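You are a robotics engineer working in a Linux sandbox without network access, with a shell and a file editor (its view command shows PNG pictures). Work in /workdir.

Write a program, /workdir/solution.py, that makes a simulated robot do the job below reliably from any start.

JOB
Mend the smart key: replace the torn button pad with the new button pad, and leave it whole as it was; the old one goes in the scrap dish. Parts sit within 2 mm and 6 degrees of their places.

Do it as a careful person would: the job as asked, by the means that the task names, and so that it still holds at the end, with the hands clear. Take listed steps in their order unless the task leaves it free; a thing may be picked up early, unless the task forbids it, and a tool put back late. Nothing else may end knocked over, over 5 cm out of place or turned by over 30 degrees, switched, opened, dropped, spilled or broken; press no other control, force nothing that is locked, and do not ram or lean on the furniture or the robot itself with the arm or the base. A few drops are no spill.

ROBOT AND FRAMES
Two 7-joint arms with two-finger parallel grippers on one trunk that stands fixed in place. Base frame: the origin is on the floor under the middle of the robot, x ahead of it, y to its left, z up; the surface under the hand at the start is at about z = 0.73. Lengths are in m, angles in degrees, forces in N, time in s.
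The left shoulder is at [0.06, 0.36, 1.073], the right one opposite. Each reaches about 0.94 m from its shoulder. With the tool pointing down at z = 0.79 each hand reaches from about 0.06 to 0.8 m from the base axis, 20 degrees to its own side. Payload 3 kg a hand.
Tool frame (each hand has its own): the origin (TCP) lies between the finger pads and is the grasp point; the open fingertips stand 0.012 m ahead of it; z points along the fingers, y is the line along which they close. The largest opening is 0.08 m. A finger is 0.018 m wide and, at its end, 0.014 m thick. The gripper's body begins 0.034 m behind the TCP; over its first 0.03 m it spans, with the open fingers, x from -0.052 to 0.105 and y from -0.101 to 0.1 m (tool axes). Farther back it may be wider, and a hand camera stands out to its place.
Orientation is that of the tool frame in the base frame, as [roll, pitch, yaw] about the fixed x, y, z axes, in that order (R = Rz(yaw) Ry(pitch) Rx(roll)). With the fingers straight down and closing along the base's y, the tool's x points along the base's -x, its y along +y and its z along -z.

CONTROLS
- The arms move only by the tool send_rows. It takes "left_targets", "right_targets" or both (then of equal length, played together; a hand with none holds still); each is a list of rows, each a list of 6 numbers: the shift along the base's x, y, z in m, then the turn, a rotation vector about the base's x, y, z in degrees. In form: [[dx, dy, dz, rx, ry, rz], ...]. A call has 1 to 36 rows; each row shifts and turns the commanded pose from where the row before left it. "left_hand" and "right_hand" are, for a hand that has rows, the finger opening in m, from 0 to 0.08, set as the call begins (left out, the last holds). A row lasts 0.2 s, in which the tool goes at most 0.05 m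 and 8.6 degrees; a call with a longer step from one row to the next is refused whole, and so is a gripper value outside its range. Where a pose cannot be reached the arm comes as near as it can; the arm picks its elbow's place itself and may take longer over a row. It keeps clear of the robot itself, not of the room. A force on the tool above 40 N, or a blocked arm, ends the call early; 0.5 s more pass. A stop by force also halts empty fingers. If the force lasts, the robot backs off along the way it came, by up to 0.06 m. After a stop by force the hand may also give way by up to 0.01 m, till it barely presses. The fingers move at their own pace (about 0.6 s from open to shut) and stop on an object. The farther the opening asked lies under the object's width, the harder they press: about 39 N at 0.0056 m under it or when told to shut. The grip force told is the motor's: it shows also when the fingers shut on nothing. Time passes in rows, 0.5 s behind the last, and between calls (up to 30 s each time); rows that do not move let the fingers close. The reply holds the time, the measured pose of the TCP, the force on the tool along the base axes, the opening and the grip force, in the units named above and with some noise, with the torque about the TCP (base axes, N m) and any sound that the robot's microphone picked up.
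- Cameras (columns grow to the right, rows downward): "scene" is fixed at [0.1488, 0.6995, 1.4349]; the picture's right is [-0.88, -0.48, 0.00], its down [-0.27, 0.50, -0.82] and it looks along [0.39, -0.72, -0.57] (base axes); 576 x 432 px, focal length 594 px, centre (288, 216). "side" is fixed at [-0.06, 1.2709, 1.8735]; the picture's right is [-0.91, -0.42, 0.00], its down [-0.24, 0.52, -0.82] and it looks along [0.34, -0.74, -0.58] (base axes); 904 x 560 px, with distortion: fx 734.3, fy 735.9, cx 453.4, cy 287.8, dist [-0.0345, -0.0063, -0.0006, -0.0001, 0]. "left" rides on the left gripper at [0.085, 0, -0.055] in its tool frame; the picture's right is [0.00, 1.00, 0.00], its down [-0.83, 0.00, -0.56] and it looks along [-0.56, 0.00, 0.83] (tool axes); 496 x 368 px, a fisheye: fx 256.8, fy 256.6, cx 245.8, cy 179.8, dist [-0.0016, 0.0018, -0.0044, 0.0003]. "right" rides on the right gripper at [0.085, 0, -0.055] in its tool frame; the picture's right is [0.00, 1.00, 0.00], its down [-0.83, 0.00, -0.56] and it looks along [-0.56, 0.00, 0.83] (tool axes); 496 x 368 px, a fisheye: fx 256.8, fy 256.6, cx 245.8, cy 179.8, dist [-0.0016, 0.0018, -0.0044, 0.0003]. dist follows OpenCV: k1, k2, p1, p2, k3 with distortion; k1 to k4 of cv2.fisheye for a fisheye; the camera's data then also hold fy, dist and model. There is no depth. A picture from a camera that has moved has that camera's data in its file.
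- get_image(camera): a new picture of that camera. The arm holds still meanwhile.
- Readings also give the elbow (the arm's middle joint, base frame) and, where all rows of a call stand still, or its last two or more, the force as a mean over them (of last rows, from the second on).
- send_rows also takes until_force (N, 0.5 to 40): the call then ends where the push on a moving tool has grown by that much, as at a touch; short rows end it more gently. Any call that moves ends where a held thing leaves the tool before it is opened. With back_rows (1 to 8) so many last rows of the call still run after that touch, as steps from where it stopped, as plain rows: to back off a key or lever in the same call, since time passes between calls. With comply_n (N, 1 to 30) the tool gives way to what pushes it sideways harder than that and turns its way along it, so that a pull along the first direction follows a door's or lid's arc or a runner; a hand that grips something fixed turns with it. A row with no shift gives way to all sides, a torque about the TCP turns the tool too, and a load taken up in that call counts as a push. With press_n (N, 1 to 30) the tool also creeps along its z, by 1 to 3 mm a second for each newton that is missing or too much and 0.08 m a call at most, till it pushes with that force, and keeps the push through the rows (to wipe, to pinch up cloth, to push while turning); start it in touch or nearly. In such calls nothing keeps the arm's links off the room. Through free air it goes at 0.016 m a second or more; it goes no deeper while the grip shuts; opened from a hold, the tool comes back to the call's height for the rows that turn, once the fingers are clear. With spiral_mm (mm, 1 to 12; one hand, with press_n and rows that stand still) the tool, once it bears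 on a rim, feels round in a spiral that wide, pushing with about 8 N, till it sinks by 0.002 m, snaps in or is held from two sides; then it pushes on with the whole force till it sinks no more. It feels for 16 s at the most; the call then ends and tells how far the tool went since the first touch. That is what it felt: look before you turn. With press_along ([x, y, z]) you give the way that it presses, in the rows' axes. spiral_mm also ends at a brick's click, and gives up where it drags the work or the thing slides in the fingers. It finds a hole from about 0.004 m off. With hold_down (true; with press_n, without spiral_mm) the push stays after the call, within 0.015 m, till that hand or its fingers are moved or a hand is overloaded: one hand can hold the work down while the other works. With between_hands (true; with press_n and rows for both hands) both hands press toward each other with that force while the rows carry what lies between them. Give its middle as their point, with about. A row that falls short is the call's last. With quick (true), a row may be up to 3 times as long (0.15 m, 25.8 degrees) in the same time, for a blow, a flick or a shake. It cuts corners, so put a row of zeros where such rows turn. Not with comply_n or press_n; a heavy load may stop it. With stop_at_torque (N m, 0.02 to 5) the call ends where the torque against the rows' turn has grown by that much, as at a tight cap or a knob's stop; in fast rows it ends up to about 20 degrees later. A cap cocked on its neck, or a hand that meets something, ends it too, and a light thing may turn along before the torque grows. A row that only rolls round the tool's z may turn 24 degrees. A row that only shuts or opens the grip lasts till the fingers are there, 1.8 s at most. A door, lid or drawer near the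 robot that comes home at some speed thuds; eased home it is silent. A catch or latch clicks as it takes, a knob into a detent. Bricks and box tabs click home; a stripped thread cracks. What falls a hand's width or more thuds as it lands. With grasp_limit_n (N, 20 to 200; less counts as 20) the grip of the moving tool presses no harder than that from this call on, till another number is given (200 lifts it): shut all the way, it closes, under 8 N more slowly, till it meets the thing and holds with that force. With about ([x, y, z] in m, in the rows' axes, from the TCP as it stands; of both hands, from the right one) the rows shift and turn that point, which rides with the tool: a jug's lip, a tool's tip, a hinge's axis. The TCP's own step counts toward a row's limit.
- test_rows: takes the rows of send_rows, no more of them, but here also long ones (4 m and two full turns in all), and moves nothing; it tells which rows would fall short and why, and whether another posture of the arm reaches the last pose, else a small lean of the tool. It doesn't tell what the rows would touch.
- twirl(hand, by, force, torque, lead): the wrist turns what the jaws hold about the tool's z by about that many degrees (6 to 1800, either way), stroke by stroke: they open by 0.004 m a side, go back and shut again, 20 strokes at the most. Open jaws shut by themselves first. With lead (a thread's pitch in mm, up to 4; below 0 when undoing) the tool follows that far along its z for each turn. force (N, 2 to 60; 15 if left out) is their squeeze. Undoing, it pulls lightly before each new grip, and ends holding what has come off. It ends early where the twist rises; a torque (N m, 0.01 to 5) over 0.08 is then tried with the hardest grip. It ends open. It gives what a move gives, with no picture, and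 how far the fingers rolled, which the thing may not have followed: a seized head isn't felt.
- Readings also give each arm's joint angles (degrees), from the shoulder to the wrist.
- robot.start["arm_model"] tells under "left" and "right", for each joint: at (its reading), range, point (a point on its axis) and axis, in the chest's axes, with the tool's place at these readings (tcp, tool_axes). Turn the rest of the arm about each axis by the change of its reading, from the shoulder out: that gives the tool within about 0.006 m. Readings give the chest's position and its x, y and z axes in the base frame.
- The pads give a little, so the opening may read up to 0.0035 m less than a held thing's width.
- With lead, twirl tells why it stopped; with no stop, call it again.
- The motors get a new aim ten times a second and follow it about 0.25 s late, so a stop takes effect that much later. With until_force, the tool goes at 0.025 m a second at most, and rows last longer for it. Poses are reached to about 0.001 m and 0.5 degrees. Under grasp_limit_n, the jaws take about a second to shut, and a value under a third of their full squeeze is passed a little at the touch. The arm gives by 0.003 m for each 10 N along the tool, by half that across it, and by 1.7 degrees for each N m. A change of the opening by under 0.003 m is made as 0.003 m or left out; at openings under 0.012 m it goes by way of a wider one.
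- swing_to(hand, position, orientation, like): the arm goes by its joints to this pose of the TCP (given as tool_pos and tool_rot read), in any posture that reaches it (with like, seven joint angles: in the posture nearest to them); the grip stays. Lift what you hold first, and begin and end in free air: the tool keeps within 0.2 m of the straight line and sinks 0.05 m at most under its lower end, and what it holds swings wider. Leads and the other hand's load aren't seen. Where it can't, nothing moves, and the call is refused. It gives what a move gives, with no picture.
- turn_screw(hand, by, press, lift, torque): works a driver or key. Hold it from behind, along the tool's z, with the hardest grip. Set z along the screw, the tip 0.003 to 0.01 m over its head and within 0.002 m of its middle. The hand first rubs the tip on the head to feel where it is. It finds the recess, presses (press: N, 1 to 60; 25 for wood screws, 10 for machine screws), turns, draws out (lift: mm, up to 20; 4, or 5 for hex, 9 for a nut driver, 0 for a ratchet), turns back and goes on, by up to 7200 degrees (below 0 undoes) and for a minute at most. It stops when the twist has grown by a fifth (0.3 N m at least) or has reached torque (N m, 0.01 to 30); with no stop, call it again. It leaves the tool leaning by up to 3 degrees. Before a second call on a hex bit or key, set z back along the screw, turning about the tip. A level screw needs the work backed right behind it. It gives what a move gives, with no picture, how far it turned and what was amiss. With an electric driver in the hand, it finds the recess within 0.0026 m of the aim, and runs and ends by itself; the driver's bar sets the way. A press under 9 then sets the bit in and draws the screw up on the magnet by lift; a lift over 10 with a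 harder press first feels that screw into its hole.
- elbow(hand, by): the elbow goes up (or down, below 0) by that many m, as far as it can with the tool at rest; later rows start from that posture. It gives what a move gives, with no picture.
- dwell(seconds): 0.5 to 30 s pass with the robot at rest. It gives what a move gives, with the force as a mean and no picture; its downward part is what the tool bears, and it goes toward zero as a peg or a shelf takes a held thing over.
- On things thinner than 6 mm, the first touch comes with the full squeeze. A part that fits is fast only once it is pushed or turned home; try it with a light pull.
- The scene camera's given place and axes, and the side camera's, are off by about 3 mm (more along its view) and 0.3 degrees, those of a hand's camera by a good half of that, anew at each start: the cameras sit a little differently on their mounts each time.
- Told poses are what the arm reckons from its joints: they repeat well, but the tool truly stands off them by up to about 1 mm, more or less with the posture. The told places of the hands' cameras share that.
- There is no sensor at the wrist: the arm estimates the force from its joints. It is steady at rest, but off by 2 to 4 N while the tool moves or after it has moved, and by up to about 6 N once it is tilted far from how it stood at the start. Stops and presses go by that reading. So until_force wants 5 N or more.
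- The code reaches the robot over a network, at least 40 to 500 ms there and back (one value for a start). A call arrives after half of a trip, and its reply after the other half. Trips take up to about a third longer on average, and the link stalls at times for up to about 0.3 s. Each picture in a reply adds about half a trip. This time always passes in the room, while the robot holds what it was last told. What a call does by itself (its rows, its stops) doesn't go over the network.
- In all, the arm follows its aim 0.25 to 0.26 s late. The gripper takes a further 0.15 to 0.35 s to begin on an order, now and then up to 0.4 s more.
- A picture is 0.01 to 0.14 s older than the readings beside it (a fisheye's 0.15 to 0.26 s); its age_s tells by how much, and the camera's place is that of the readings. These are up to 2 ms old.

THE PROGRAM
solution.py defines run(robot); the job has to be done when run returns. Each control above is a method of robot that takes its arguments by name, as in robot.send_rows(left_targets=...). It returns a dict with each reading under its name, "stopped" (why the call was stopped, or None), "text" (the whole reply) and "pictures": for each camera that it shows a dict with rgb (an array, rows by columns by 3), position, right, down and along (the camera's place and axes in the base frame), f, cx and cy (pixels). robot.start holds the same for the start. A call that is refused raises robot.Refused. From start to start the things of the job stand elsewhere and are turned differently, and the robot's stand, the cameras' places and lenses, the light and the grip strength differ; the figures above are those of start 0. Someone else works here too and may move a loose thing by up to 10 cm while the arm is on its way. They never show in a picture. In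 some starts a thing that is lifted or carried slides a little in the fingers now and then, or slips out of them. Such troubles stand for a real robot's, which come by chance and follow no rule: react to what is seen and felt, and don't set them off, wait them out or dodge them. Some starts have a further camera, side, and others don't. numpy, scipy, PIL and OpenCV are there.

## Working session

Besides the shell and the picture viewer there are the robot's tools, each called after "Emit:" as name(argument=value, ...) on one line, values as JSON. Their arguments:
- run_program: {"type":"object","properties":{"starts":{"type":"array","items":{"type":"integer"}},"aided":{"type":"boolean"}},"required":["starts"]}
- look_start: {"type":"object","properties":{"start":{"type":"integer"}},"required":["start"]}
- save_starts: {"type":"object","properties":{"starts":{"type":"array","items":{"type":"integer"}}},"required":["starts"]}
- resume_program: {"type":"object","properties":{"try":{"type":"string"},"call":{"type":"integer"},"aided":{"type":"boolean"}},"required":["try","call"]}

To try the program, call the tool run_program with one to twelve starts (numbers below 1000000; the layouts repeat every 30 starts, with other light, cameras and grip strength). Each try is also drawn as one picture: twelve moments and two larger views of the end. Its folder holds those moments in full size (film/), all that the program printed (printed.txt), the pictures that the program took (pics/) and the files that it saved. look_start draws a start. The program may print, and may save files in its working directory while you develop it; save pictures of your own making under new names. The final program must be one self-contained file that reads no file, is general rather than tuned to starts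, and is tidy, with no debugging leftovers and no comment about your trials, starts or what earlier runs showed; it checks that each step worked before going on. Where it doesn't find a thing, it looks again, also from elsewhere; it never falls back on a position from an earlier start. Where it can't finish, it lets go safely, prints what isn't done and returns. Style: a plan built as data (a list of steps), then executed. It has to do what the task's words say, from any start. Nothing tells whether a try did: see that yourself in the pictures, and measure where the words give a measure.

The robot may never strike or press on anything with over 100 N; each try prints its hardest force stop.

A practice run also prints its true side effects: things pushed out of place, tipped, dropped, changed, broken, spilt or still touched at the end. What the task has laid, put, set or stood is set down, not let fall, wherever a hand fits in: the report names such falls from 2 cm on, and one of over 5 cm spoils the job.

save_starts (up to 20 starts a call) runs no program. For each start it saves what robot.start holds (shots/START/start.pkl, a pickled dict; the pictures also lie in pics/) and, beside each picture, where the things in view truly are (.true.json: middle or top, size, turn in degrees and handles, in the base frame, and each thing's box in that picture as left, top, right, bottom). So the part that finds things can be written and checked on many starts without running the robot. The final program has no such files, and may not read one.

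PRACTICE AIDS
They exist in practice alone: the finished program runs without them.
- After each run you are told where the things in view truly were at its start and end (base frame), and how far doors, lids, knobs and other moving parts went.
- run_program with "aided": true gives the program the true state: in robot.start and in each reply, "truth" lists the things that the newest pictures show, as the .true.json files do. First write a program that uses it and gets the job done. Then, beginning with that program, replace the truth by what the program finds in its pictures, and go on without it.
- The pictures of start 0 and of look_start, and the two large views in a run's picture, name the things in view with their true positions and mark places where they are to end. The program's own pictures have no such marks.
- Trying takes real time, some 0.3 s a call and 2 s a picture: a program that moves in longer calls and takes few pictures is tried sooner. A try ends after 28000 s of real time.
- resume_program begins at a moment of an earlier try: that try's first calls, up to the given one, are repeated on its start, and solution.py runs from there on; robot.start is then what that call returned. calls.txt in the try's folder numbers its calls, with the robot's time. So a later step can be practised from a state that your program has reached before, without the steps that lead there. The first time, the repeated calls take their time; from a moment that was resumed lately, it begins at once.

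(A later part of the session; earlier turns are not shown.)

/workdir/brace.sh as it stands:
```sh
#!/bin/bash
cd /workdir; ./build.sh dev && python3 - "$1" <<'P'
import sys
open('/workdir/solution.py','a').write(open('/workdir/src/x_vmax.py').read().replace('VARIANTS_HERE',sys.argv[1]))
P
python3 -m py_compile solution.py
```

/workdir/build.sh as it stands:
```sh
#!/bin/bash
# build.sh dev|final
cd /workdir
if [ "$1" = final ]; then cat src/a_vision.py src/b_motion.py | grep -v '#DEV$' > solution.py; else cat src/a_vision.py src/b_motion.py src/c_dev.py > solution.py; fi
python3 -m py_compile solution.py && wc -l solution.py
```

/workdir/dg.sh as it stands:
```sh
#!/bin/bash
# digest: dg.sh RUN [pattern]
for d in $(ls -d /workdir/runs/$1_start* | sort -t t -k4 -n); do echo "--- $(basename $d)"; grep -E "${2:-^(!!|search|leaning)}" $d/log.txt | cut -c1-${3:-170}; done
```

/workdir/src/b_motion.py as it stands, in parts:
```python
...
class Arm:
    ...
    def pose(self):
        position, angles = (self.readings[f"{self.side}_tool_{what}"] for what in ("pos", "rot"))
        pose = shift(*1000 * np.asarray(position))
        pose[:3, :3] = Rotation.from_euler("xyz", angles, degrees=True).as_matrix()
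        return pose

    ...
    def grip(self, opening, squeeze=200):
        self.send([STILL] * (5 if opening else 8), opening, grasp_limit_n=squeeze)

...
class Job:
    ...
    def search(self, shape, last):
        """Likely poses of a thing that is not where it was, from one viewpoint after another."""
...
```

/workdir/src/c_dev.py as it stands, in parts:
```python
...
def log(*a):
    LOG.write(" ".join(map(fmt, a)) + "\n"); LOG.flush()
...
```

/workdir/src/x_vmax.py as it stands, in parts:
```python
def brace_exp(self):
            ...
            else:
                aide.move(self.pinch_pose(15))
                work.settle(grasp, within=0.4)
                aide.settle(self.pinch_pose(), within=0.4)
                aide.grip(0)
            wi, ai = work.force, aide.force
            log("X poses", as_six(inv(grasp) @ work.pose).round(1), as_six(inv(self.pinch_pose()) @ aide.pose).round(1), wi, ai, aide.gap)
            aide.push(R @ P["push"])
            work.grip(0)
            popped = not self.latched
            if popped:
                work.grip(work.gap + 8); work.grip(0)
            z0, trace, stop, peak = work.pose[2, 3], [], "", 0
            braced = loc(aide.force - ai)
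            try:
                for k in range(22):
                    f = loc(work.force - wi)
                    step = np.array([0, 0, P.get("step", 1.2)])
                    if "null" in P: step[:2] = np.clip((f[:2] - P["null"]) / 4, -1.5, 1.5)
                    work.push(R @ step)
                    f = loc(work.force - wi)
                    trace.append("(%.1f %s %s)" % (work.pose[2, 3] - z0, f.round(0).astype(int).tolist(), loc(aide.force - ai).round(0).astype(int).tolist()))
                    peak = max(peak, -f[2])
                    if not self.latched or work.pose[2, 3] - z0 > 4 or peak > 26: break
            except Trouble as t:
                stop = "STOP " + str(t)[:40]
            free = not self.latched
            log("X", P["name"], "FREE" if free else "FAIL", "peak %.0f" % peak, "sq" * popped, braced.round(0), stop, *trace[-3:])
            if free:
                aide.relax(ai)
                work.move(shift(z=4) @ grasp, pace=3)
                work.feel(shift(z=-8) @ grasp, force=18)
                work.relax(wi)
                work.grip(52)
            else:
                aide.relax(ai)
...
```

Emit:
run_program(starts=[84,90,67], aided=true)

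```text
start 84: the program ran to its end; ended at 602 s after 325 calls; force stops 2, the hardest at 46 N; side effects: none; picture: runs/067_start84/film.png
truly, at the start (base frame, m): new button pad middle [0.503, -0.146, 0.747], turned -88.0 degrees; smart key cover middle [0.565, -0.11, 0.763], turned -90.0 degrees; scrap top [0.66, -0.11, 0.734], turned -115.0 degrees; polishing cloth middle [0.607, 0.253, 0.755], its own corners [[0.564, 0.228, 0.748], [0.618, 0.155, 0.733], [0.66, 0.252, 0.733], [0.544, 0.366, 0.733]], 22% lying open; smart key shell middle [0.565, -0.103, 0.757], turned -90.0 degrees; pad rest middle [0.503, -0.146, 0.738], turned -88.0 degrees; scrap dish middle [0.66, -0.11, 0.74], turned -115.0 degrees
truly, at the end (base frame, m): new button pad middle [0.503, -0.146, 0.747], turned -88.0 degrees; smart key cover middle [0.565, -0.11, 0.763], turned -91.0 degrees; scrap top [0.66, -0.11, 0.734], turned -115.0 degrees; smart key shell middle [0.565, -0.104, 0.757], turned -91.0 degrees; pad rest middle [0.503, -0.146, 0.738], turned -88.0 degrees; scrap dish middle [0.66, -0.11, 0.74], turned -115.0 degrees; care kit case middle [0.55, 0.545, 0.744], turned -90.0 degrees; polishing cloth middle [0.607, 0.253, 0.755], its own corners [[0.564, 0.228, 0.748], [0.618, 0.155, 0.733], [0.66, 0.252, 0.733], [0.544, 0.366, 0.733]], 22% lying open; smart key leaflet middle [0.91, 0.039, 0.863], turned -89.0 degrees; open plastic bag middle [0.9, -0.295, 0.789]
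The key is mended.

start 90: the program ran to its end; ended at 479 s after 299 calls; force stops 3, the hardest at 40 N; side effects: none; picture: runs/067_start90/film.png
truly, at the start (base frame, m): new button pad middle [0.331, -0.014, 0.747], turned -62.0 degrees; smart key cover middle [0.465, -0.01, 0.763], turned -90.0 degrees; scrap top [0.607, -0.016, 0.734], turned -87.0 degrees; polishing cloth middle [0.507, 0.353, 0.755], its own corners [[0.464, 0.328, 0.748], [0.518, 0.255, 0.733], [0.56, 0.352, 0.733], [0.444, 0.466, 0.733]], 22% lying open; smart key shell middle [0.465, -0.003, 0.757], turned -90.0 degrees; open plastic bag middle [0.8, -0.195, 0.789]; small plastic bag middle [0.808, -0.302, 0.744]; small plastic bag middle [0.813, -0.385, 0.744]; scrap dish middle [0.607, -0.016, 0.74], turned -87.0 degrees; smart key leaflet middle [0.806, 0.136, 0.863], turned -91.0 degrees; pad rest middle [0.331, -0.014, 0.738], turned -62.0 degrees; yellow screwdriver middle [0.795, -0.507, 0.75], turned 92.0 degrees; blue screwdriver middle [0.836, -0.505, 0.749], turned 98.0 degrees
truly, at the end (base frame, m): new button pad middle [0.331, -0.014, 0.747], turned -62.0 degrees; smart key cover middle [0.465, -0.011, 0.763], turned -91.0 degrees; scrap top [0.607, -0.016, 0.734], turned -87.0 degrees; smart key shell middle [0.465, -0.004, 0.757], turned -91.0 degrees; pad rest middle [0.331, -0.014, 0.738], turned -62.0 degrees; scrap dish middle [0.607, -0.016, 0.74], turned -87.0 degrees; care kit case middle [0.45, 0.645, 0.744], turned -90.0 degrees; polishing cloth middle [0.507, 0.353, 0.755], its own corners [[0.464, 0.328, 0.748], [0.518, 0.255, 0.733], [0.56, 0.352, 0.733], [0.444, 0.466, 0.733]], 22% lying open; smart key leaflet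 middle [0.806, 0.136, 0.863], turned -91.0 degrees; open plastic bag middle [0.8, -0.195, 0.789]
The key is mended.

start 67: the program ran to its end; ended at 534 s after 304 calls; force stops 1, the hardest at 40 N; side effects: none; picture: runs/067_start67/film.png
truly, at the start (base frame, m): new button pad middle [0.516, 0.013, 0.747], turned -80.0 degrees; smart key cover middle [0.615, 0.04, 0.763], turned -90.0 degrees; scrap top [0.74, 0.022, 0.734], turned -76.0 degrees; smart key shell middle [0.615, 0.047, 0.757], turned -90.0 degrees; pad rest middle [0.516, 0.013, 0.738], turned -80.0 degrees; polishing cloth middle [0.657, 0.403, 0.755], its own corners [[0.614, 0.378, 0.748], [0.668, 0.305, 0.733], [0.71, 0.402, 0.733], [0.594, 0.516, 0.733]], 22% lying open
truly, at the end (base frame, m): new button pad middle [0.516, 0.013, 0.747], turned -80.0 degrees; smart key cover middle [0.615, 0.04, 0.763], turned -90.0 degrees; scrap top [0.74, 0.022, 0.734], turned -76.0 degrees; smart key shell middle [0.616, 0.046, 0.757], turned -90.0 degrees; pad rest middle [0.516, 0.013, 0.738], turned -80.0 degrees; scrap dish middle [0.74, 0.022, 0.74], turned -76.0 degrees; polishing cloth middle [0.657, 0.403, 0.755], its own corners [[0.614, 0.378, 0.748], [0.668, 0.305, 0.733], [0.71, 0.402, 0.733], [0.594, 0.516, 0.733]], 22% lying open; smart key leaflet middle [0.958, 0.148, 0.863], turned -92.0 degrees; care kit case middle [0.6, 0.695, 0.744], turned -90.0 degrees; open plastic bag middle [0.95, -0.145, 0.789]
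The key is mended.
```

```bash
cd /workdir && ./dg.sh 067 '^(X [ar]|!!)' 200; grep -h 'X poses' runs/067_start90/log.txt | head -5
```

```text
--- 067_start67
X a14 FREE peak 14 sq [12.0, 3.0, 7.0]  (0.3 [-2, 0, -12] [12, 3, 8]) (1.4 [0, 0, -14] [13, 4, 10]) (7.7 [1, 0, 3] [13, 3, 7])
X a8 FREE peak 12  [14.0, 4.0, 7.0]  (0.0 [-1, -1, -6] [14, 4, 7]) (0.1 [0, 2, -12] [14, 4, 8]) (5.9 [2, -1, 1] [14, 3, 7])
X reset stopped in row 3 (left hand): the force on the tool passed its limit at 40 N (the readings are from after the stop); the commanded pose is now the measured one
X reset the left hand does not get where it should
X a14 FREE peak 11  [14.0, 4.0, 7.0]  (0.0 [1, -1, -6] [14, 4, 7]) (0.1 [2, -2, -11] [14, 4, 8]) (8.4 [0, 4, 0] [13, 3, 6])
X a8 FREE peak 12  [15.0, 3.0, 7.0]  (0.0 [-2, 1, -5] [16, 4, 7]) (0.1 [1, -1, -12] [16, 4, 8]) (5.6 [-1, -1, 0] [15, 3, 6])
X reset the left hand does not get where it should
X reset the left hand does not get where it should
X a14 FREE peak 11  [14.0, 4.0, 7.0]  (0.1 [-2, 0, -8] [14, 4, 7]) (0.2 [-2, 0, -11] [14, 5, 7]) (5.5 [0, 0, 0] [13, 4, 6])
X a8 FREE peak 10  [15.0, 3.0, 6.0]  (0.0 [3, -2, -5] [15, 4, 6]) (0.1 [-2, 2, -10] [15, 4, 6]) (5.8 [0, 0, 2] [15, 3, 5])
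X a19 FREE peak 8  [14.0, 4.0, 8.0]  (0.0 [0, -2, -2] [14, 4, 8]) (-0.2 [-2, 1, -8] [14, 4, 8]) (4.6 [1, -1, 2] [13, 3, 8])
X reset the left hand does not get where it should
--- 067_start84
X a14 FREE peak 17 sq [15.0, 5.0, 7.0]  (1.7 [0, 1, -13] [16, 7, 11]) (2.4 [0, 1, -17] [16, 7, 12]) (9.1 [2, 0, 1] [14, 5, 8])
X a8 FREE peak 11  [17.0, 6.0, 7.0]  (0.2 [-1, 1, -8] [16, 5, 7]) (0.4 [-1, 0, -11] [16, 5, 7]) (5.6 [1, -1, 0] [16, 4, 6])
X reset stopped in row 3 (left hand): the force on the tool passed its limit at 46 N (the readings are from after the stop); the commanded pose is now the measured one
X reset the left hand does not get where it should
X a14 FREE peak 7  [15.0, 6.0, 8.0]  (0.1 [-1, -2, -4] [15, 6, 8]) (0.2 [-1, 1, -7] [15, 6, 9]) (5.4 [2, 0, 0] [14, 5, 8])
X a8 FREE peak 13  [16.0, 5.0, 6.0]  (0.2 [1, 1, -9] [16, 5, 7]) (0.5 [-2, 0, -13] [17, 6, 8]) (6.5 [0, 0, 0] [15, 5, 6])
X reset stopped in row 3 (left hand): the force on the tool passed its limit at 40 N (the readings are from after the stop); the commanded pose is now the measured one
X reset the left hand does not get where it should
X a14 FREE peak 14  [15.0, 5.0, 7.0]  (0.1 [-3, -1, -11] [15, 5, 7]) (0.5 [-2, 0, -14] [15, 5, 8]) (6.0 [0, -1, 0] [14, 5, 6])
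X a8 FREE peak 12  [16.0, 5.0, 8.0]  (0.3 [0, 0, -9] [16, 5, 8]) (0.5 [0, 0, -12] [16, 5, 8]) (7.6 [1, 3, -1] [15, 4, 7])
X a19 FREE peak 10  [14.0, 4.0, 6.0]  (0.2 [-1, -1, -7] [14, 4, 6]) (0.5 [-1, 0, -10] [15, 5, 8]) (5.6 [0, -1, 1] [13, 4, 6])
X reset reset
X reset the left hand does not get where it should
--- 067_start90
X a14 FREE peak 0 sq [14.0, 2.0, 7.0]  (1.0 [1, -1, 0] [14, 2, 7])
X a8 FREE peak 12  [16.0, 2.0, 9.0]  (0.2 [-2, -2, -9] [16, 3, 9]) (0.2 [-2, 2, -12] [16, 2, 10]) (6.2 [1, -2, 4] [15, 2, 8])
X reset stopped in row 3 (left hand): the force on the tool passed its limit at 40 N (the readings are from after the stop); the commanded pose is now the measured one
X reset the left hand does not get where it should
X a14 FREE peak 6  [14.0, 0.0, 8.0]  (0.0 [1, -2, 0] [14, 0, 8]) (0.1 [-1, 2, -6] [13, 0, 8]) (4.3 [0, 0, -1] [13, 2, 9])
X a8 FREE peak 12  [16.0, 3.0, 7.0]  (0.2 [-2, -1, -8] [16, 2, 7]) (0.5 [2, 0, -12] [16, 2, 8]) (5.8 [0, 0, -1] [14, 0, 6])
X reset stopped in row 3 (left hand): the force on the tool passed its limit at 40 N (the readings are from after the stop); the commanded pose is now the measured one
X reset the left hand does not get where it should
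X a14 FREE peak 10  [15.0, 3.0, 9.0]  (0.1 [-2, -1, -7] [16, 3, 9]) (0.2 [-1, 3, -10] [16, 3, 9]) (5.7 [0, -1, -1] [15, 2, 8])
X a8 FREE peak 14  [15.0, 2.0, 6.0]  (0.1 [-2, -1, -10] [16, 2, 6]) (0.4 [-1, 2, -14] [15, 2, 6]) (6.2 [0, -1, 0] [15, 2, 5])
X reset stopped in row 3 (left hand): the force on the tool passed its limit at 40 N (the readings are from after the stop); the commanded pose is now the measured one
X reset the left hand does not get where it should
X poses [0.0, 0.2, 0.5, -0.3, 0.2, -0.1] [-0.1, -0.1, 0.1, -0.4, -0.1, 0.0] [-2.6, -0.3, -0.3] [2.6, 0.2, -0.3] 24.80
X poses [-0.4, -0.4, 0.1, -0.1, -0.3, 0.1] [-0.1, -0.0, 0.4, 0.0, -0.1, 0.0] [-2.8, -0.9, -1.7] [3.6, 0.4, -0.8] 24.80
X poses [-0.4, 0.1, 0.3, 0.0, 0.1, -0.2] [-0.4, -0.2, 0.3, 0.0, 0.1, -0.2] [-2.1, -0.1, 0.9] [3.6, 0.4, -0.7] 24.80
X poses [0.4, 0.6, 0.2, 0.3, 0.2, 0.0] [0.5, -0.1, -0.7, 0.4, 0.0, 0.0] [-2.5, -2.1, 0.0] [2.3, 0.2, 0.0] 24.80
X poses [-0.2, 0.0, -0.3, -0.4, -0.3, -0.2] [-0.1, 0.2, 0.3, 0.2, -0.1, 0.2] [-2.7, -1.4, 1.0] [3.7, 0.0, -0.8] 24.80
```

```bash
cd /workdir && python3 - <<'E'
import glob,re
n=0;tot=0
for d in sorted(glob.glob('runs/0[3-6]*_start*')):
    r=int(d[5:8])
    if r<38 or r>63: continue
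    try: L=open(d+'/log.txt').read().split('\n')
    except: continue
    js=[i for i,l in enumerate(L) if l.startswith('joints')]
    for k,i in enumerate(js):
        seg=[]
        for l in L[i+1:i+14]:
            seg.append(l)
            if l.startswith(('pull','!!','X')) or 'limit' in l: break
        sq=any(re.search(r' r n8 .*pop',l) for l in seg)
        tot+=1
        if sq:
            n+=1
            print(d[5:],k,' || '.join(re.sub(r'\s+',' ',re.sub(r'#\d+|\[[\d., -]+\] F','',l,count=2))[:62] for l in seg[1:])[:330])
print(n,tot)
E
```

```text
049_start62 0  r n8 [1.20 1.30 2.30] g 41.4/36 pop ||  r n6 [-0.10 0.50 0.10] g 41.4/36  || pull 17.25 [0.8, 0.2, 0.3] alse
049_start63 0  r n8 [0.50 0.50 0.60] g 41.6/24 pop ||  r n6 [0.70 -1.70 -6.00] g 41.6/24 snap || pull 14.37 [0.6, -2.4, -7.0] [-3.6, 9.4, 13.4] True
049_start67 0  r n8 [2.00 0.40 4.00] g 41.6/22 pop ||  r n6 [8.20 3.30 -15.80] g 41.6/23 snap || pull 7.67 [7.5, 2.6, -18.3] [-6.7, 13.6, 11.2] True
050_start63 2  r n8 [2.40 0.70 0.70] g 41.6/24 pop ||  r n6 [1.70 2.10 4.80] g 41.6/24 stopped in row 6 (left hand):
050_start67 2  r n8 [2.80 1.40 2.20] g 41.6/23 pop ||  r n6 [9.10 4.30 -18.40] g 41.6/23 snap || pull 8.31 [8.0, 3.8, -18.3] [-6.2, 15.8, 13.3] True
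050_start71 2  r n8 [-0.70 1.50 -0.40] g 41.8/20 pop ||  r n6 [0.50 1.70 2.20] g 41.8/20 stopped in row 6 (left hand):
061_start63 0  r n8 [1.30 -1.80 -0.60] g 41.6/24 pop ||  r n5 [0.80 -1.50 -0.60] g 49.7/0 snap ||  r n8 [1.70 -2.40 -0.70] g 41.6/24  ||  r n6 [1.10 -0.70 -0.70] g 41.6/24 pop || pull 16.87 [-0.5, 0.6, 0.2] alse
061_start77 0  r n8 [-0.10 1.00 -0.40] g 41.5/39 pop ||  r n5 [-0.20 1.00 -0.30] g 49.6/0 snap ||  r n8 [0.90 0.10 -0.20] g 41.5/39  ||  r n6 [0.00 2.50 -3.00] g 41.5/39 pop || pull 16.31 [0.8, 2.1, -1.5] alse
061_start78 0  r n8 [1.70 1.10 -1.10] g 41.6/30 pop ||  r n5 [1.20 1.10 -1.00] g 49.6/0 snap ||  r n8 [3.30 2.80 -0.30] g 41.6/31  ||  r n6 [0.90 2.00 -2.50] g 41.6/31 pop || pull 16.56 [-0.6, 0.6, -1.8] alse
061_start79 0  r n8 [2.00 0.20 1.70] g 41.5/37 pop ||  r n5 [0.20 0.80 0.60] g 49.6/0 snap ||  r n8 [2.90 0.70 -0.50] g 41.5/37  ||  r n6 [1.00 1.50 -0.20] g 41.5/37 pop || pull 16.79 [-0.8, 2.9, 0.5] alse
063_start84 0  r n8 [1.20 -0.80 2.60] g 41.6/21 pop ||  r n5 [0.70 -0.40 -0.30] g 49.8/0 snap ||  r n8 [1.30 -1.80 -0.50] g 41.6/21  ||  r n6 [1.20 -4.40 -5.80] g 41.6/22  || pull 14.94 [0.3, -4.3, -4.4] [-3.4, 8.1, 9.5] True
063_start87 0  r n8 [2.20 -1.10 0.20] g 41.6/27 pop ||  r n5 [2.30 -0.80 0.20] g 49.6/0 snap ||  r n8 [2.50 -3.20 0.70] g 41.6/28  ||  r n6 [0.90 -0.70 0.10] g 41.6/27 stopped in row 5 (left hand)
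063_start90 0  r n8 [-0.10 -1.60 -1.30] g 41.4/24 pop ||  r n5 [-0.70 -1.80 -1.30] g 49.6/0 snap ||  r n8 [-0.90 -2.10 -1.10] g 41.4/24  ||  r n6 [-1.80 -3.50 -5.70] g 41.8/24  || pull 15.28 [-1.4, -2.0, -4.7] [-1.4, 7.9, 9.1] True
13 49
```

```bash
cd /workdir && python3 - <<'E'
s=open('src/x_vmax.py').read()
s=s.replace("""            work.grip(0)
            popped = not self.latched
""","""            for c in P.get("close", [(0, 200)]):
                work.grip(*c); log("X close", c, work.gap, loc(work.force - wi), self.latched)
            popped = not self.latched
""")
open('src/x_vmax.py','w').write(s)
E
./brace.sh '[dict(name="a14gentle",push=(-9,0,-3),null=(0,0),step=1.3,grasp=(14,4.8,30),pinch=(59,-6.5,40),close=[(45,200),(0,20),(0,200)])]+[dict(name=n,push=(-12,0,-4),null=(0,0),step=1.8,grasp=(13,4.8,30),pinch=p) for n,p in [("p61",(61,-6,38)),("p58",(57.5,-6,38)),("p59low",(59,-9,38)),("p59high",(59,-4,38))]]'
```

```text
1205 solution.py
```

Emit:
run_program(starts=[84,90,67,63,87,83], aided=true)

```text
start 84: the program ran to its end; ended at 249 s after 139 calls; force stops 2, the hardest at 45 N; side effects: none; picture: runs/068_start84/film.png
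truly, at the start (base frame, m): new button pad middle [0.503, -0.146, 0.747], turned -88.0 degrees; smart key cover middle [0.565, -0.11, 0.763], turned -90.0 degrees; scrap top [0.66, -0.11, 0.734], turned -115.0 degrees; polishing cloth middle [0.607, 0.253, 0.755], its own corners [[0.564, 0.228, 0.748], [0.618, 0.155, 0.733], [0.66, 0.252, 0.733], [0.544, 0.366, 0.733]], 22% lying open; smart key shell middle [0.565, -0.103, 0.757], turned -90.0 degrees; pad rest middle [0.503, -0.146, 0.738], turned -88.0 degrees; scrap dish middle [0.66, -0.11, 0.74], turned -115.0 degrees
truly, at the end (base frame, m): new button pad middle [0.503, -0.146, 0.747], turned -88.0 degrees; smart key cover middle [0.565, -0.11, 0.763], turned -92.0 degrees; scrap top [0.66, -0.11, 0.734], turned -115.0 degrees; smart key shell middle [0.565, -0.104, 0.757], turned -91.0 degrees; scrap dish middle [0.66, -0.11, 0.74], turned -115.0 degrees; pad rest middle [0.503, -0.146, 0.738], turned -88.0 degrees; care kit case middle [0.55, 0.545, 0.744], turned -90.0 degrees; polishing cloth middle [0.607, 0.253, 0.755], its own corners [[0.564, 0.228, 0.748], [0.618, 0.155, 0.733], [0.66, 0.252, 0.733], [0.544, 0.366, 0.733]], 22% lying open; smart key leaflet middle [0.91, 0.039, 0.863], turned -89.0 degrees; open plastic bag middle [0.9, -0.295, 0.789]
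The key is mended.

start 90: the program ran to its end; ended at 209 s after 131 calls; force stops 0; side effects: none; picture: runs/068_start90/film.png
truly, at the start (base frame, m): new button pad middle [0.331, -0.014, 0.747], turned -62.0 degrees; smart key cover middle [0.465, -0.01, 0.763], turned -90.0 degrees; scrap top [0.607, -0.016, 0.734], turned -87.0 degrees; polishing cloth middle [0.507, 0.353, 0.755], its own corners [[0.464, 0.328, 0.748], [0.518, 0.255, 0.733], [0.56, 0.352, 0.733], [0.444, 0.466, 0.733]], 22% lying open; smart key shell middle [0.465, -0.003, 0.757], turned -90.0 degrees; open plastic bag middle [0.8, -0.195, 0.789]; small plastic bag middle [0.808, -0.302, 0.744]; small plastic bag middle [0.813, -0.385, 0.744]; scrap dish middle [0.607, -0.016, 0.74], turned -87.0 degrees; smart key leaflet middle [0.806, 0.136, 0.863], turned -91.0 degrees; pad rest middle [0.331, -0.014, 0.738], turned -62.0 degrees; yellow screwdriver middle [0.795, -0.507, 0.75], turned 92.0 degrees; blue screwdriver middle [0.836, -0.505, 0.749], turned 98.0 degrees
truly, at the end (base frame, m): new button pad middle [0.331, -0.014, 0.747], turned -62.0 degrees; smart key cover middle [0.465, -0.01, 0.763], turned -90.0 degrees; scrap top [0.607, -0.016, 0.734], turned -87.0 degrees; smart key shell middle [0.465, -0.004, 0.757], turned -91.0 degrees; pad rest middle [0.331, -0.014, 0.738], turned -62.0 degrees; scrap dish middle [0.607, -0.016, 0.74], turned -87.0 degrees; polishing cloth middle [0.507, 0.353, 0.755], its own corners [[0.464, 0.328, 0.748], [0.518, 0.255, 0.733], [0.56, 0.352, 0.733], [0.444, 0.466, 0.733]], 22% lying open; smart key leaflet middle [0.806, 0.136, 0.863], turned -91.0 degrees; open plastic bag middle [0.8, -0.195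, 0.789]
The key is mended.

start 67: the program ran to its end; ended at 286 s after 163 calls; force stops 0; side effects: none; picture: runs/068_start67/film.png
truly, at the start (base frame, m): new button pad middle [0.516, 0.013, 0.747], turned -80.0 degrees; smart key cover middle [0.615, 0.04, 0.763], turned -90.0 degrees; scrap top [0.74, 0.022, 0.734], turned -76.0 degrees; smart key shell middle [0.615, 0.047, 0.757], turned -90.0 degrees; pad rest middle [0.516, 0.013, 0.738], turned -80.0 degrees; polishing cloth middle [0.657, 0.403, 0.755], its own corners [[0.614, 0.378, 0.748], [0.668, 0.305, 0.733], [0.71, 0.402, 0.733], [0.594, 0.516, 0.733]], 22% lying open
truly, at the end (base frame, m): new button pad middle [0.516, 0.013, 0.747], turned -80.0 degrees; smart key cover middle [0.615, 0.04, 0.763], turned -91.0 degrees; scrap top [0.74, 0.022, 0.734], turned -76.0 degrees; smart key shell middle [0.615, 0.046, 0.757], turned -91.0 degrees; pad rest middle [0.516, 0.013, 0.738], turned -80.0 degrees; scrap dish middle [0.74, 0.022, 0.74], turned -76.0 degrees; polishing cloth middle [0.657, 0.403, 0.755], its own corners [[0.614, 0.378, 0.748], [0.668, 0.305, 0.733], [0.71, 0.402, 0.733], [0.594, 0.516, 0.733]], 22% lying open; smart key leaflet middle [0.958, 0.148, 0.863], turned -92.0 degrees; open plastic bag middle [0.95, -0.145, 0.789]
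The key is mended.

start 63: the program ran to its end; ended at 226 s after 125 calls; force stops 1, the hardest at 46 N; side effects: none; picture: runs/068_start63/film.png
truly, at the start (base frame, m): new button pad middle [0.326, 0.05, 0.747], turned -119.0 degrees; smart key cover middle [0.465, 0.09, 0.763], turned -90.0 degrees; scrap top [0.592, 0.126, 0.734], turned 142.0 degrees; polishing cloth middle [0.507, 0.453, 0.755], its own corners [[0.464, 0.428, 0.748], [0.518, 0.355, 0.733], [0.56, 0.451, 0.733], [0.444, 0.566, 0.733]], 22% lying open; smart key shell middle [0.465, 0.097, 0.757], turned -90.0 degrees; open plastic bag middle [0.8, -0.095, 0.789]; scrap dish middle [0.592, 0.126, 0.74], turned 142.0 degrees; smart key leaflet middle [0.805, 0.279, 0.863], turned -91.0 degrees; small plastic bag middle [0.808, -0.202, 0.744]; small plastic bag middle [0.813, -0.285, 0.744]; pad rest middle [0.326, 0.05, 0.738], turned -119.0 degrees
truly, at the end (base frame, m): new button pad middle [0.326, 0.05, 0.747], turned -119.0 degrees; smart key cover middle [0.465, 0.09, 0.763], turned -90.0 degrees; scrap top [0.592, 0.126, 0.734], turned 142.0 degrees; smart key shell middle [0.466, 0.096, 0.757], turned -90.0 degrees; scrap dish middle [0.592, 0.126, 0.74], turned 142.0 degrees; pad rest middle [0.326, 0.05, 0.738], turned -119.0 degrees; polishing cloth middle [0.507, 0.453, 0.755], its own corners [[0.464, 0.428, 0.748], [0.518, 0.355, 0.733], [0.56, 0.451, 0.733], [0.444, 0.566, 0.733]], 22% lying open; care kit case middle [0.45, 0.745, 0.744], turned -90.0 degrees; smart key leaflet middle [0.805, 0.279, 0.863], turned -91.0 degrees; open plastic bag middle [0.8, -0.095, 0.789]
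The key is mended.

start 87: the program ran to its end; ended at 213 s after 118 calls; force stops 0; side effects: none; picture: runs/068_start87/film.png
truly, at the start (base frame, m): new button pad middle [0.409, 0.029, 0.747], turned -92.0 degrees; smart key cover middle [0.465, 0.04, 0.763], turned -90.0 degrees; scrap top [0.584, 0.057, 0.734], turned -148.0 degrees; smart key leaflet middle [0.797, 0.215, 0.863], turned -90.0 degrees; open plastic bag middle [0.8, -0.145, 0.789]; polishing cloth middle [0.507, 0.403, 0.755], its own corners [[0.464, 0.378, 0.748], [0.518, 0.305, 0.733], [0.56, 0.402, 0.733], [0.444, 0.516, 0.733]], 22% lying open; small plastic bag middle [0.808, -0.252, 0.744]; small plastic bag middle [0.813, -0.335, 0.744]; scrap dish middle [0.584, 0.057, 0.74], turned -148.0 degrees; smart key shell middle [0.465, 0.047, 0.757], turned -90.0 degrees; yellow screwdriver middle [0.795, -0.457, 0.75], turned 92.0 degrees; work board middle [0.938, -0.322, 0.736], turned 89.0 degrees; blue screwdriver middle [0.836, -0.455, 0.749], turned 98.0 degrees; bag of spare parts middle [1.0, -0.172, 0.772]
truly, at the end (base frame, m): new button pad middle [0.409, 0.029, 0.747], turned -92.0 degrees; smart key cover middle [0.465, 0.039, 0.763], turned -90.0 degrees; scrap top [0.584, 0.057, 0.734], turned -148.0 degrees; smart key shell middle [0.465, 0.046, 0.757], turned -91.0 degrees; pad rest middle [0.409, 0.029, 0.738], turned -92.0 degrees; scrap dish middle [0.584, 0.057, 0.74], turned -148.0 degrees; polishing cloth middle [0.507, 0.403, 0.755], its own corners [[0.464, 0.378, 0.748], [0.518, 0.305, 0.733], [0.56, 0.402, 0.733], [0.444, 0.516, 0.733]], 22% lying open; smart key leaflet middle [0.797, 0.215, 0.863], turned -90.0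 degrees; open plastic bag middle [0.8, -0.145, 0.789]
The key is mended.

start 83: the program ran to its end; ended at 282 s after 190 calls; force stops 2, the hardest at 61 N; side effects: none; picture: runs/068_start83/film.png
truly, at the start (base frame, m): new button pad middle [0.433, -0.01, 0.747], turned -60.0 degrees; smart key cover middle [0.515, -0.01, 0.763], turned -90.0 degrees; scrap top [0.654, -0.002, 0.734], turned -105.0 degrees; polishing cloth middle [0.557, 0.353, 0.755], its own corners [[0.514, 0.328, 0.748], [0.568, 0.255, 0.733], [0.61, 0.352, 0.733], [0.494, 0.466, 0.733]], 22% lying open; smart key shell middle [0.515, -0.003, 0.757], turned -90.0 degrees; pad rest middle [0.433, -0.01, 0.738], turned -60.0 degrees; scrap dish middle [0.654, -0.002, 0.74], turned -105.0 degrees; smart key leaflet middle [0.861, 0.124, 0.863], turned -89.0 degrees
truly, at the end (base frame, m): new button pad middle [0.433, -0.01, 0.747], turned -60.0 degrees; smart key cover middle [0.515, -0.01, 0.763], turned -90.0 degrees; scrap top [0.654, -0.002, 0.734], turned -105.0 degrees; smart key shell middle [0.515, -0.004, 0.757], turned -90.0 degrees; pad rest middle [0.433, -0.01, 0.738], turned -60.0 degrees; scrap dish middle [0.654, -0.002, 0.74], turned -105.0 degrees; care kit case middle [0.5, 0.645, 0.744], turned -90.0 degrees; polishing cloth middle [0.557, 0.353, 0.755], its own corners [[0.514, 0.328, 0.748], [0.568, 0.255, 0.733], [0.61, 0.352, 0.733], [0.494, 0.466, 0.733]], 22% lying open; smart key leaflet middle [0.861, 0.124, 0.863], turned -89.0 degrees; open plastic bag middle [0.85, -0.195, 0.789]
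The key is mended.
```

```bash
cd /workdir && for d in runs/068_*; do echo "--- $d"; grep -E '^X close' $d/log.txt | head -3 | tr '\n' '|'; echo; grep -E '^(X (a14|p5|p6|reset)|!!)' $d/log.txt | cut -c1-150; done
```

```text
--- runs/068_start63
X close (45, 200) 45.10 [0.0, -0.1, 0.2] True|X close (0, 20) 41.60 [0.4, -0.2, 3.2] False|X close (0, 200) 41.60 [0.4, -0.3, 3.1] False|
X a14gentle FREE peak 17 sq [15.0, 1.0, 8.0]  (1.6 [-1, -2, -15] [14, 2, 10]) (2.3 [0, 1, -17] [14, 1, 11]) (8.9 [-1, 0, 0] [14, 1, 9])
X p61 FREE peak 9  [16.0, 2.0, 7.0]  (0.0 [1, -2, -2] [16, 2, 7]) (0.1 [-3, -1, -9] [16, 3, 7]) (5.6 [0, -1, 0] [15, 2, 8])
X p58 FREE peak 12  [21.0, 2.0, 9.0]  (0.1 [-1, -1, -8] [21, 3, 10]) (0.6 [-1, -2, -12] [21, 3, 10]) (6.8 [1, 0, 1] [21, 2, 10])
X p59low FAIL peak 1  [20.0, 6.0, 11.0]  (1.1 [0, 2, -1] [20, 5, 10]) (3.4 [-1, 0, -1] [19, 5, 10]) (5.1 [0, -1, -1] [19, 5, 10])
X reset stopped in row 4 (left hand): the force on the tool passed its limit at 46 N (the readings are from after the stop); the commanded pose is now
--- runs/068_start67
X close (45, 200) 45.10 [0.1, -0.1, -0.1] True|X close (0, 20) 41.60 [-0.0, -0.1, -0.9] False|X close (0, 200) 41.60 [-0.1, -0.1, -0.9] False|
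X a14gentle FREE peak 16 sq [14.0, 3.0, 7.0]  (1.4 [-2, 0, -14] [14, 5, 10]) (2.0 [0, 0, -16] [15, 5, 12]) (8.8 [-1, 0, 2] [14, 3, 8])
X p61 FREE peak 11  [15.0, 2.0, 7.0]  (0.1 [1, -2, -8] [15, 2, 8]) (0.4 [2, -4, -11] [15, 3, 9]) (7.3 [-2, 1, 0] [16, 4, 7])
X p58 FREE peak 9  [19.0, 5.0, 9.0]  (0.0 [1, -2, -4] [19, 5, 10]) (0.0 [0, 1, -9] [19, 5, 10]) (4.1 [1, -1, -1] [18, 4, 9])
X reset reset
X p59low FAIL peak 2  [21.0, 9.0, 11.0]  (0.8 [1, -1, -1] [20, 8, 9]) (2.7 [0, 2, -2] [20, 8, 9]) (5.3 [0, 1, -1] [20, 8, 10])
X p59high FREE peak 9  [17.0, 4.0, 8.0]  (0.1 [-1, -1, -4] [17, 4, 8]) (0.1 [-2, -2, -9] [17, 4, 8]) (8.5 [0, 4, -1] [17, 3, 7])
--- runs/068_start83
X close (45, 200) 44.90 [-0.0, -0.1, -0.2] True|X close (0, 20) 41.80 [1.9, -0.5, 2.8] False|X close (0, 200) 41.80 [2.0, -0.4, 2.9] False|
X a14gentle FAIL peak 16 sq [14.0, 1.0, 8.0]  (0.3 [-2, 1, -12] [14, 2, 8]) (1.1 [0, -1, -16] [14, 3, 11]) (7.3 [-3, 3, -7] [12, -2, 11])
X reset reset
X reset stopped in row 4 (left hand): the force on the tool passed its limit at 40 N (the readings are from after the stop); the commanded pose is now
X p58 FREE peak 17  [18.0, 4.0, 12.0]  (0.2 [-2, -1, -13] [18, 5, 13]) (0.5 [-1, 2, -17] [18, 5, 13]) (7.7 [0, 0, 1] [18, 4, 14])
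X p59low FAIL peak 1  [21.0, 11.0, 11.0]  (0.6 [-1, 1, -1] [21, 10, 11]) (3.2 [0, 0, -1] [20, 9, 10]) (4.5 [0, -1, -1] [19, 10, 10])
X reset stopped in row 4 (left hand): the force on the tool passed its limit at 61 N (the readings are from after the stop); the commanded pose is now
--- runs/068_start84
X close (45, 200) 44.90 [-0.1, 0.7, 0.3] True|X close (0, 20) 41.60 [0.2, -0.0, 1.7] True|X close (0, 200) 41.60 [0.1, -0.2, 1.7] True|
X a14gentle FREE peak 4  [17.0, 7.0, 9.0]  (0.1 [-1, -1, -4] [17, 7, 9]) (2.2 [-1, 0, -1] [17, 7, 9])
X reset stopped in row 4 (left hand): the force on the tool passed its limit at 45 N (the readings are from after the stop); the commanded pose is now
X p58 FREE peak 9  [21.0, 8.0, 10.0]  (0.0 [1, 0, -4] [21, 9, 10]) (0.1 [-3, 0, -9] [22, 9, 10]) (4.7 [0, 1, -2] [21, 8, 10])
X p59low FREE peak 14  [27.0, 11.0, 13.0]  (0.2 [1, -4, -10] [27, 12, 14]) (0.4 [0, -2, -14] [27, 12, 14]) (6.0 [-1, -1, -2] [26, 11, 13])
X reset stopped in row 4 (left hand): the force on the tool passed its limit at 41 N (the readings are from after the stop); the commanded pose is now
--- runs/068_start87
X close (45, 200) 45.00 [-0.2, -0.1, 0.0] True|X close (0, 20) 41.60 [-2.9, -1.5, 0.0] True|X close (0, 200) 41.60 [-2.7, -1.8, 0.2] True|
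X a14gentle FREE peak 0  [16.0, 3.0, 10.0]  (1.1 [0, -2, 1] [16, 3, 11])
X p61 FREE peak 7  [20.0, 3.0, 8.0]  (0.0 [1, 1, -7] [20, 4, 9]) (5.9 [-1, 0, 0] [20, 3, 8])
X p58 FREE peak 14  [22.0, 5.0, 12.0]  (-0.2 [0, 1, -6] [22, 5, 12]) (-0.1 [-3, -1, -14] [22, 5, 12]) (5.5 [2, -1, -1] [21, 4, 11])
X p59low FAIL peak 2  [22.0, 8.0, 12.0]  (1.3 [2, 1, -1] [22, 8, 12]) (3.4 [1, 1, 0] [22, 7, 11]) (5.0 [1, 0, -2] [22, 7, 11])
X p59high FREE peak 9  [17.0, 3.0, 11.0]  (0.0 [-1, -1, -3] [17, 4, 11]) (0.1 [-2, -1, -9] [17, 4, 11]) (5.4 [0, 0, 1] [17, 3, 11])
--- runs/068_start90
X close (45, 200) 45.10 [0.1, -0.0, -0.1] True|X close (0, 20) 41.80 [0.4, -0.2, -0.4] False|X close (0, 200) 41.40 [-0.1, -0.4, -0.3] False|
X a14gentle FREE peak 12 sq [15.0, 2.0, 6.0]  (0.2 [2, 0, -8] [15, 3, 6]) (0.8 [0, -3, -12] [15, 3, 8]) (6.1 [-1, 1, -1] [15, 3, 6])
X p61 FREE peak 11  [17.0, 3.0, 8.0]  (0.1 [0, -4, -6] [17, 4, 9]) (0.2 [-2, 1, -11] [17, 4, 9]) (5.7 [1, -3, 0] [16, 4, 9])
X p58 FREE peak 9  [21.0, 3.0, 9.0]  (0.0 [1, -3, -3] [21, 3, 9]) (0.1 [-2, 2, -9] [21, 3, 8]) (6.0 [1, -2, 2] [20, 3, 9])
X p59low FREE peak 8  [22.0, 5.0, 14.0]  (0.1 [-3, -2, -3] [22, 5, 14]) (0.2 [2, -3, -8] [22, 5, 14]) (5.4 [-1, 0, -1] [22, 5, 14])
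X p59high FREE peak 12  [13.0, 2.0, 7.0]  (0.2 [-3, -1, -8] [14, 2, 8]) (0.6 [-3, 2, -12] [13, 2, 9]) (6.5 [-3, -1, 0] [13, 2, 7])
```

```bash
cd /workdir && python3 - <<'E'
s=open('src/x_vmax.py').read()
s=s.replace("""            if popped:
                work.grip(work.gap + 8); work.grip(0)
""","")
s=s.replace("""if not self.latched or work.pose[2, 3] - z0 > 4 or peak > 26: break""","""if work.pose[2, 3] - z0 > 4 or peak > 26: break""")
s=s.replace('''loc(aide.force - ai).round(0).astype(int).tolist()))
''','''loc(aide.force - ai).round(0).astype(int).tolist()) + "" * 0 + ("L" if self.latched else "u"))
''').replace("*trace[-3:])","*trace[-P.get('tr', 3):])")
open('src/x_vmax.py','w').write(s)
E
./brace.sh '[dict(name="first",tr=9,push=(-12,0,-4),null=(0,0),step=1.5,grasp=(14,4.8,30),pinch=(57.5,-6,38))]'
```

```text
1205 solution.py
```

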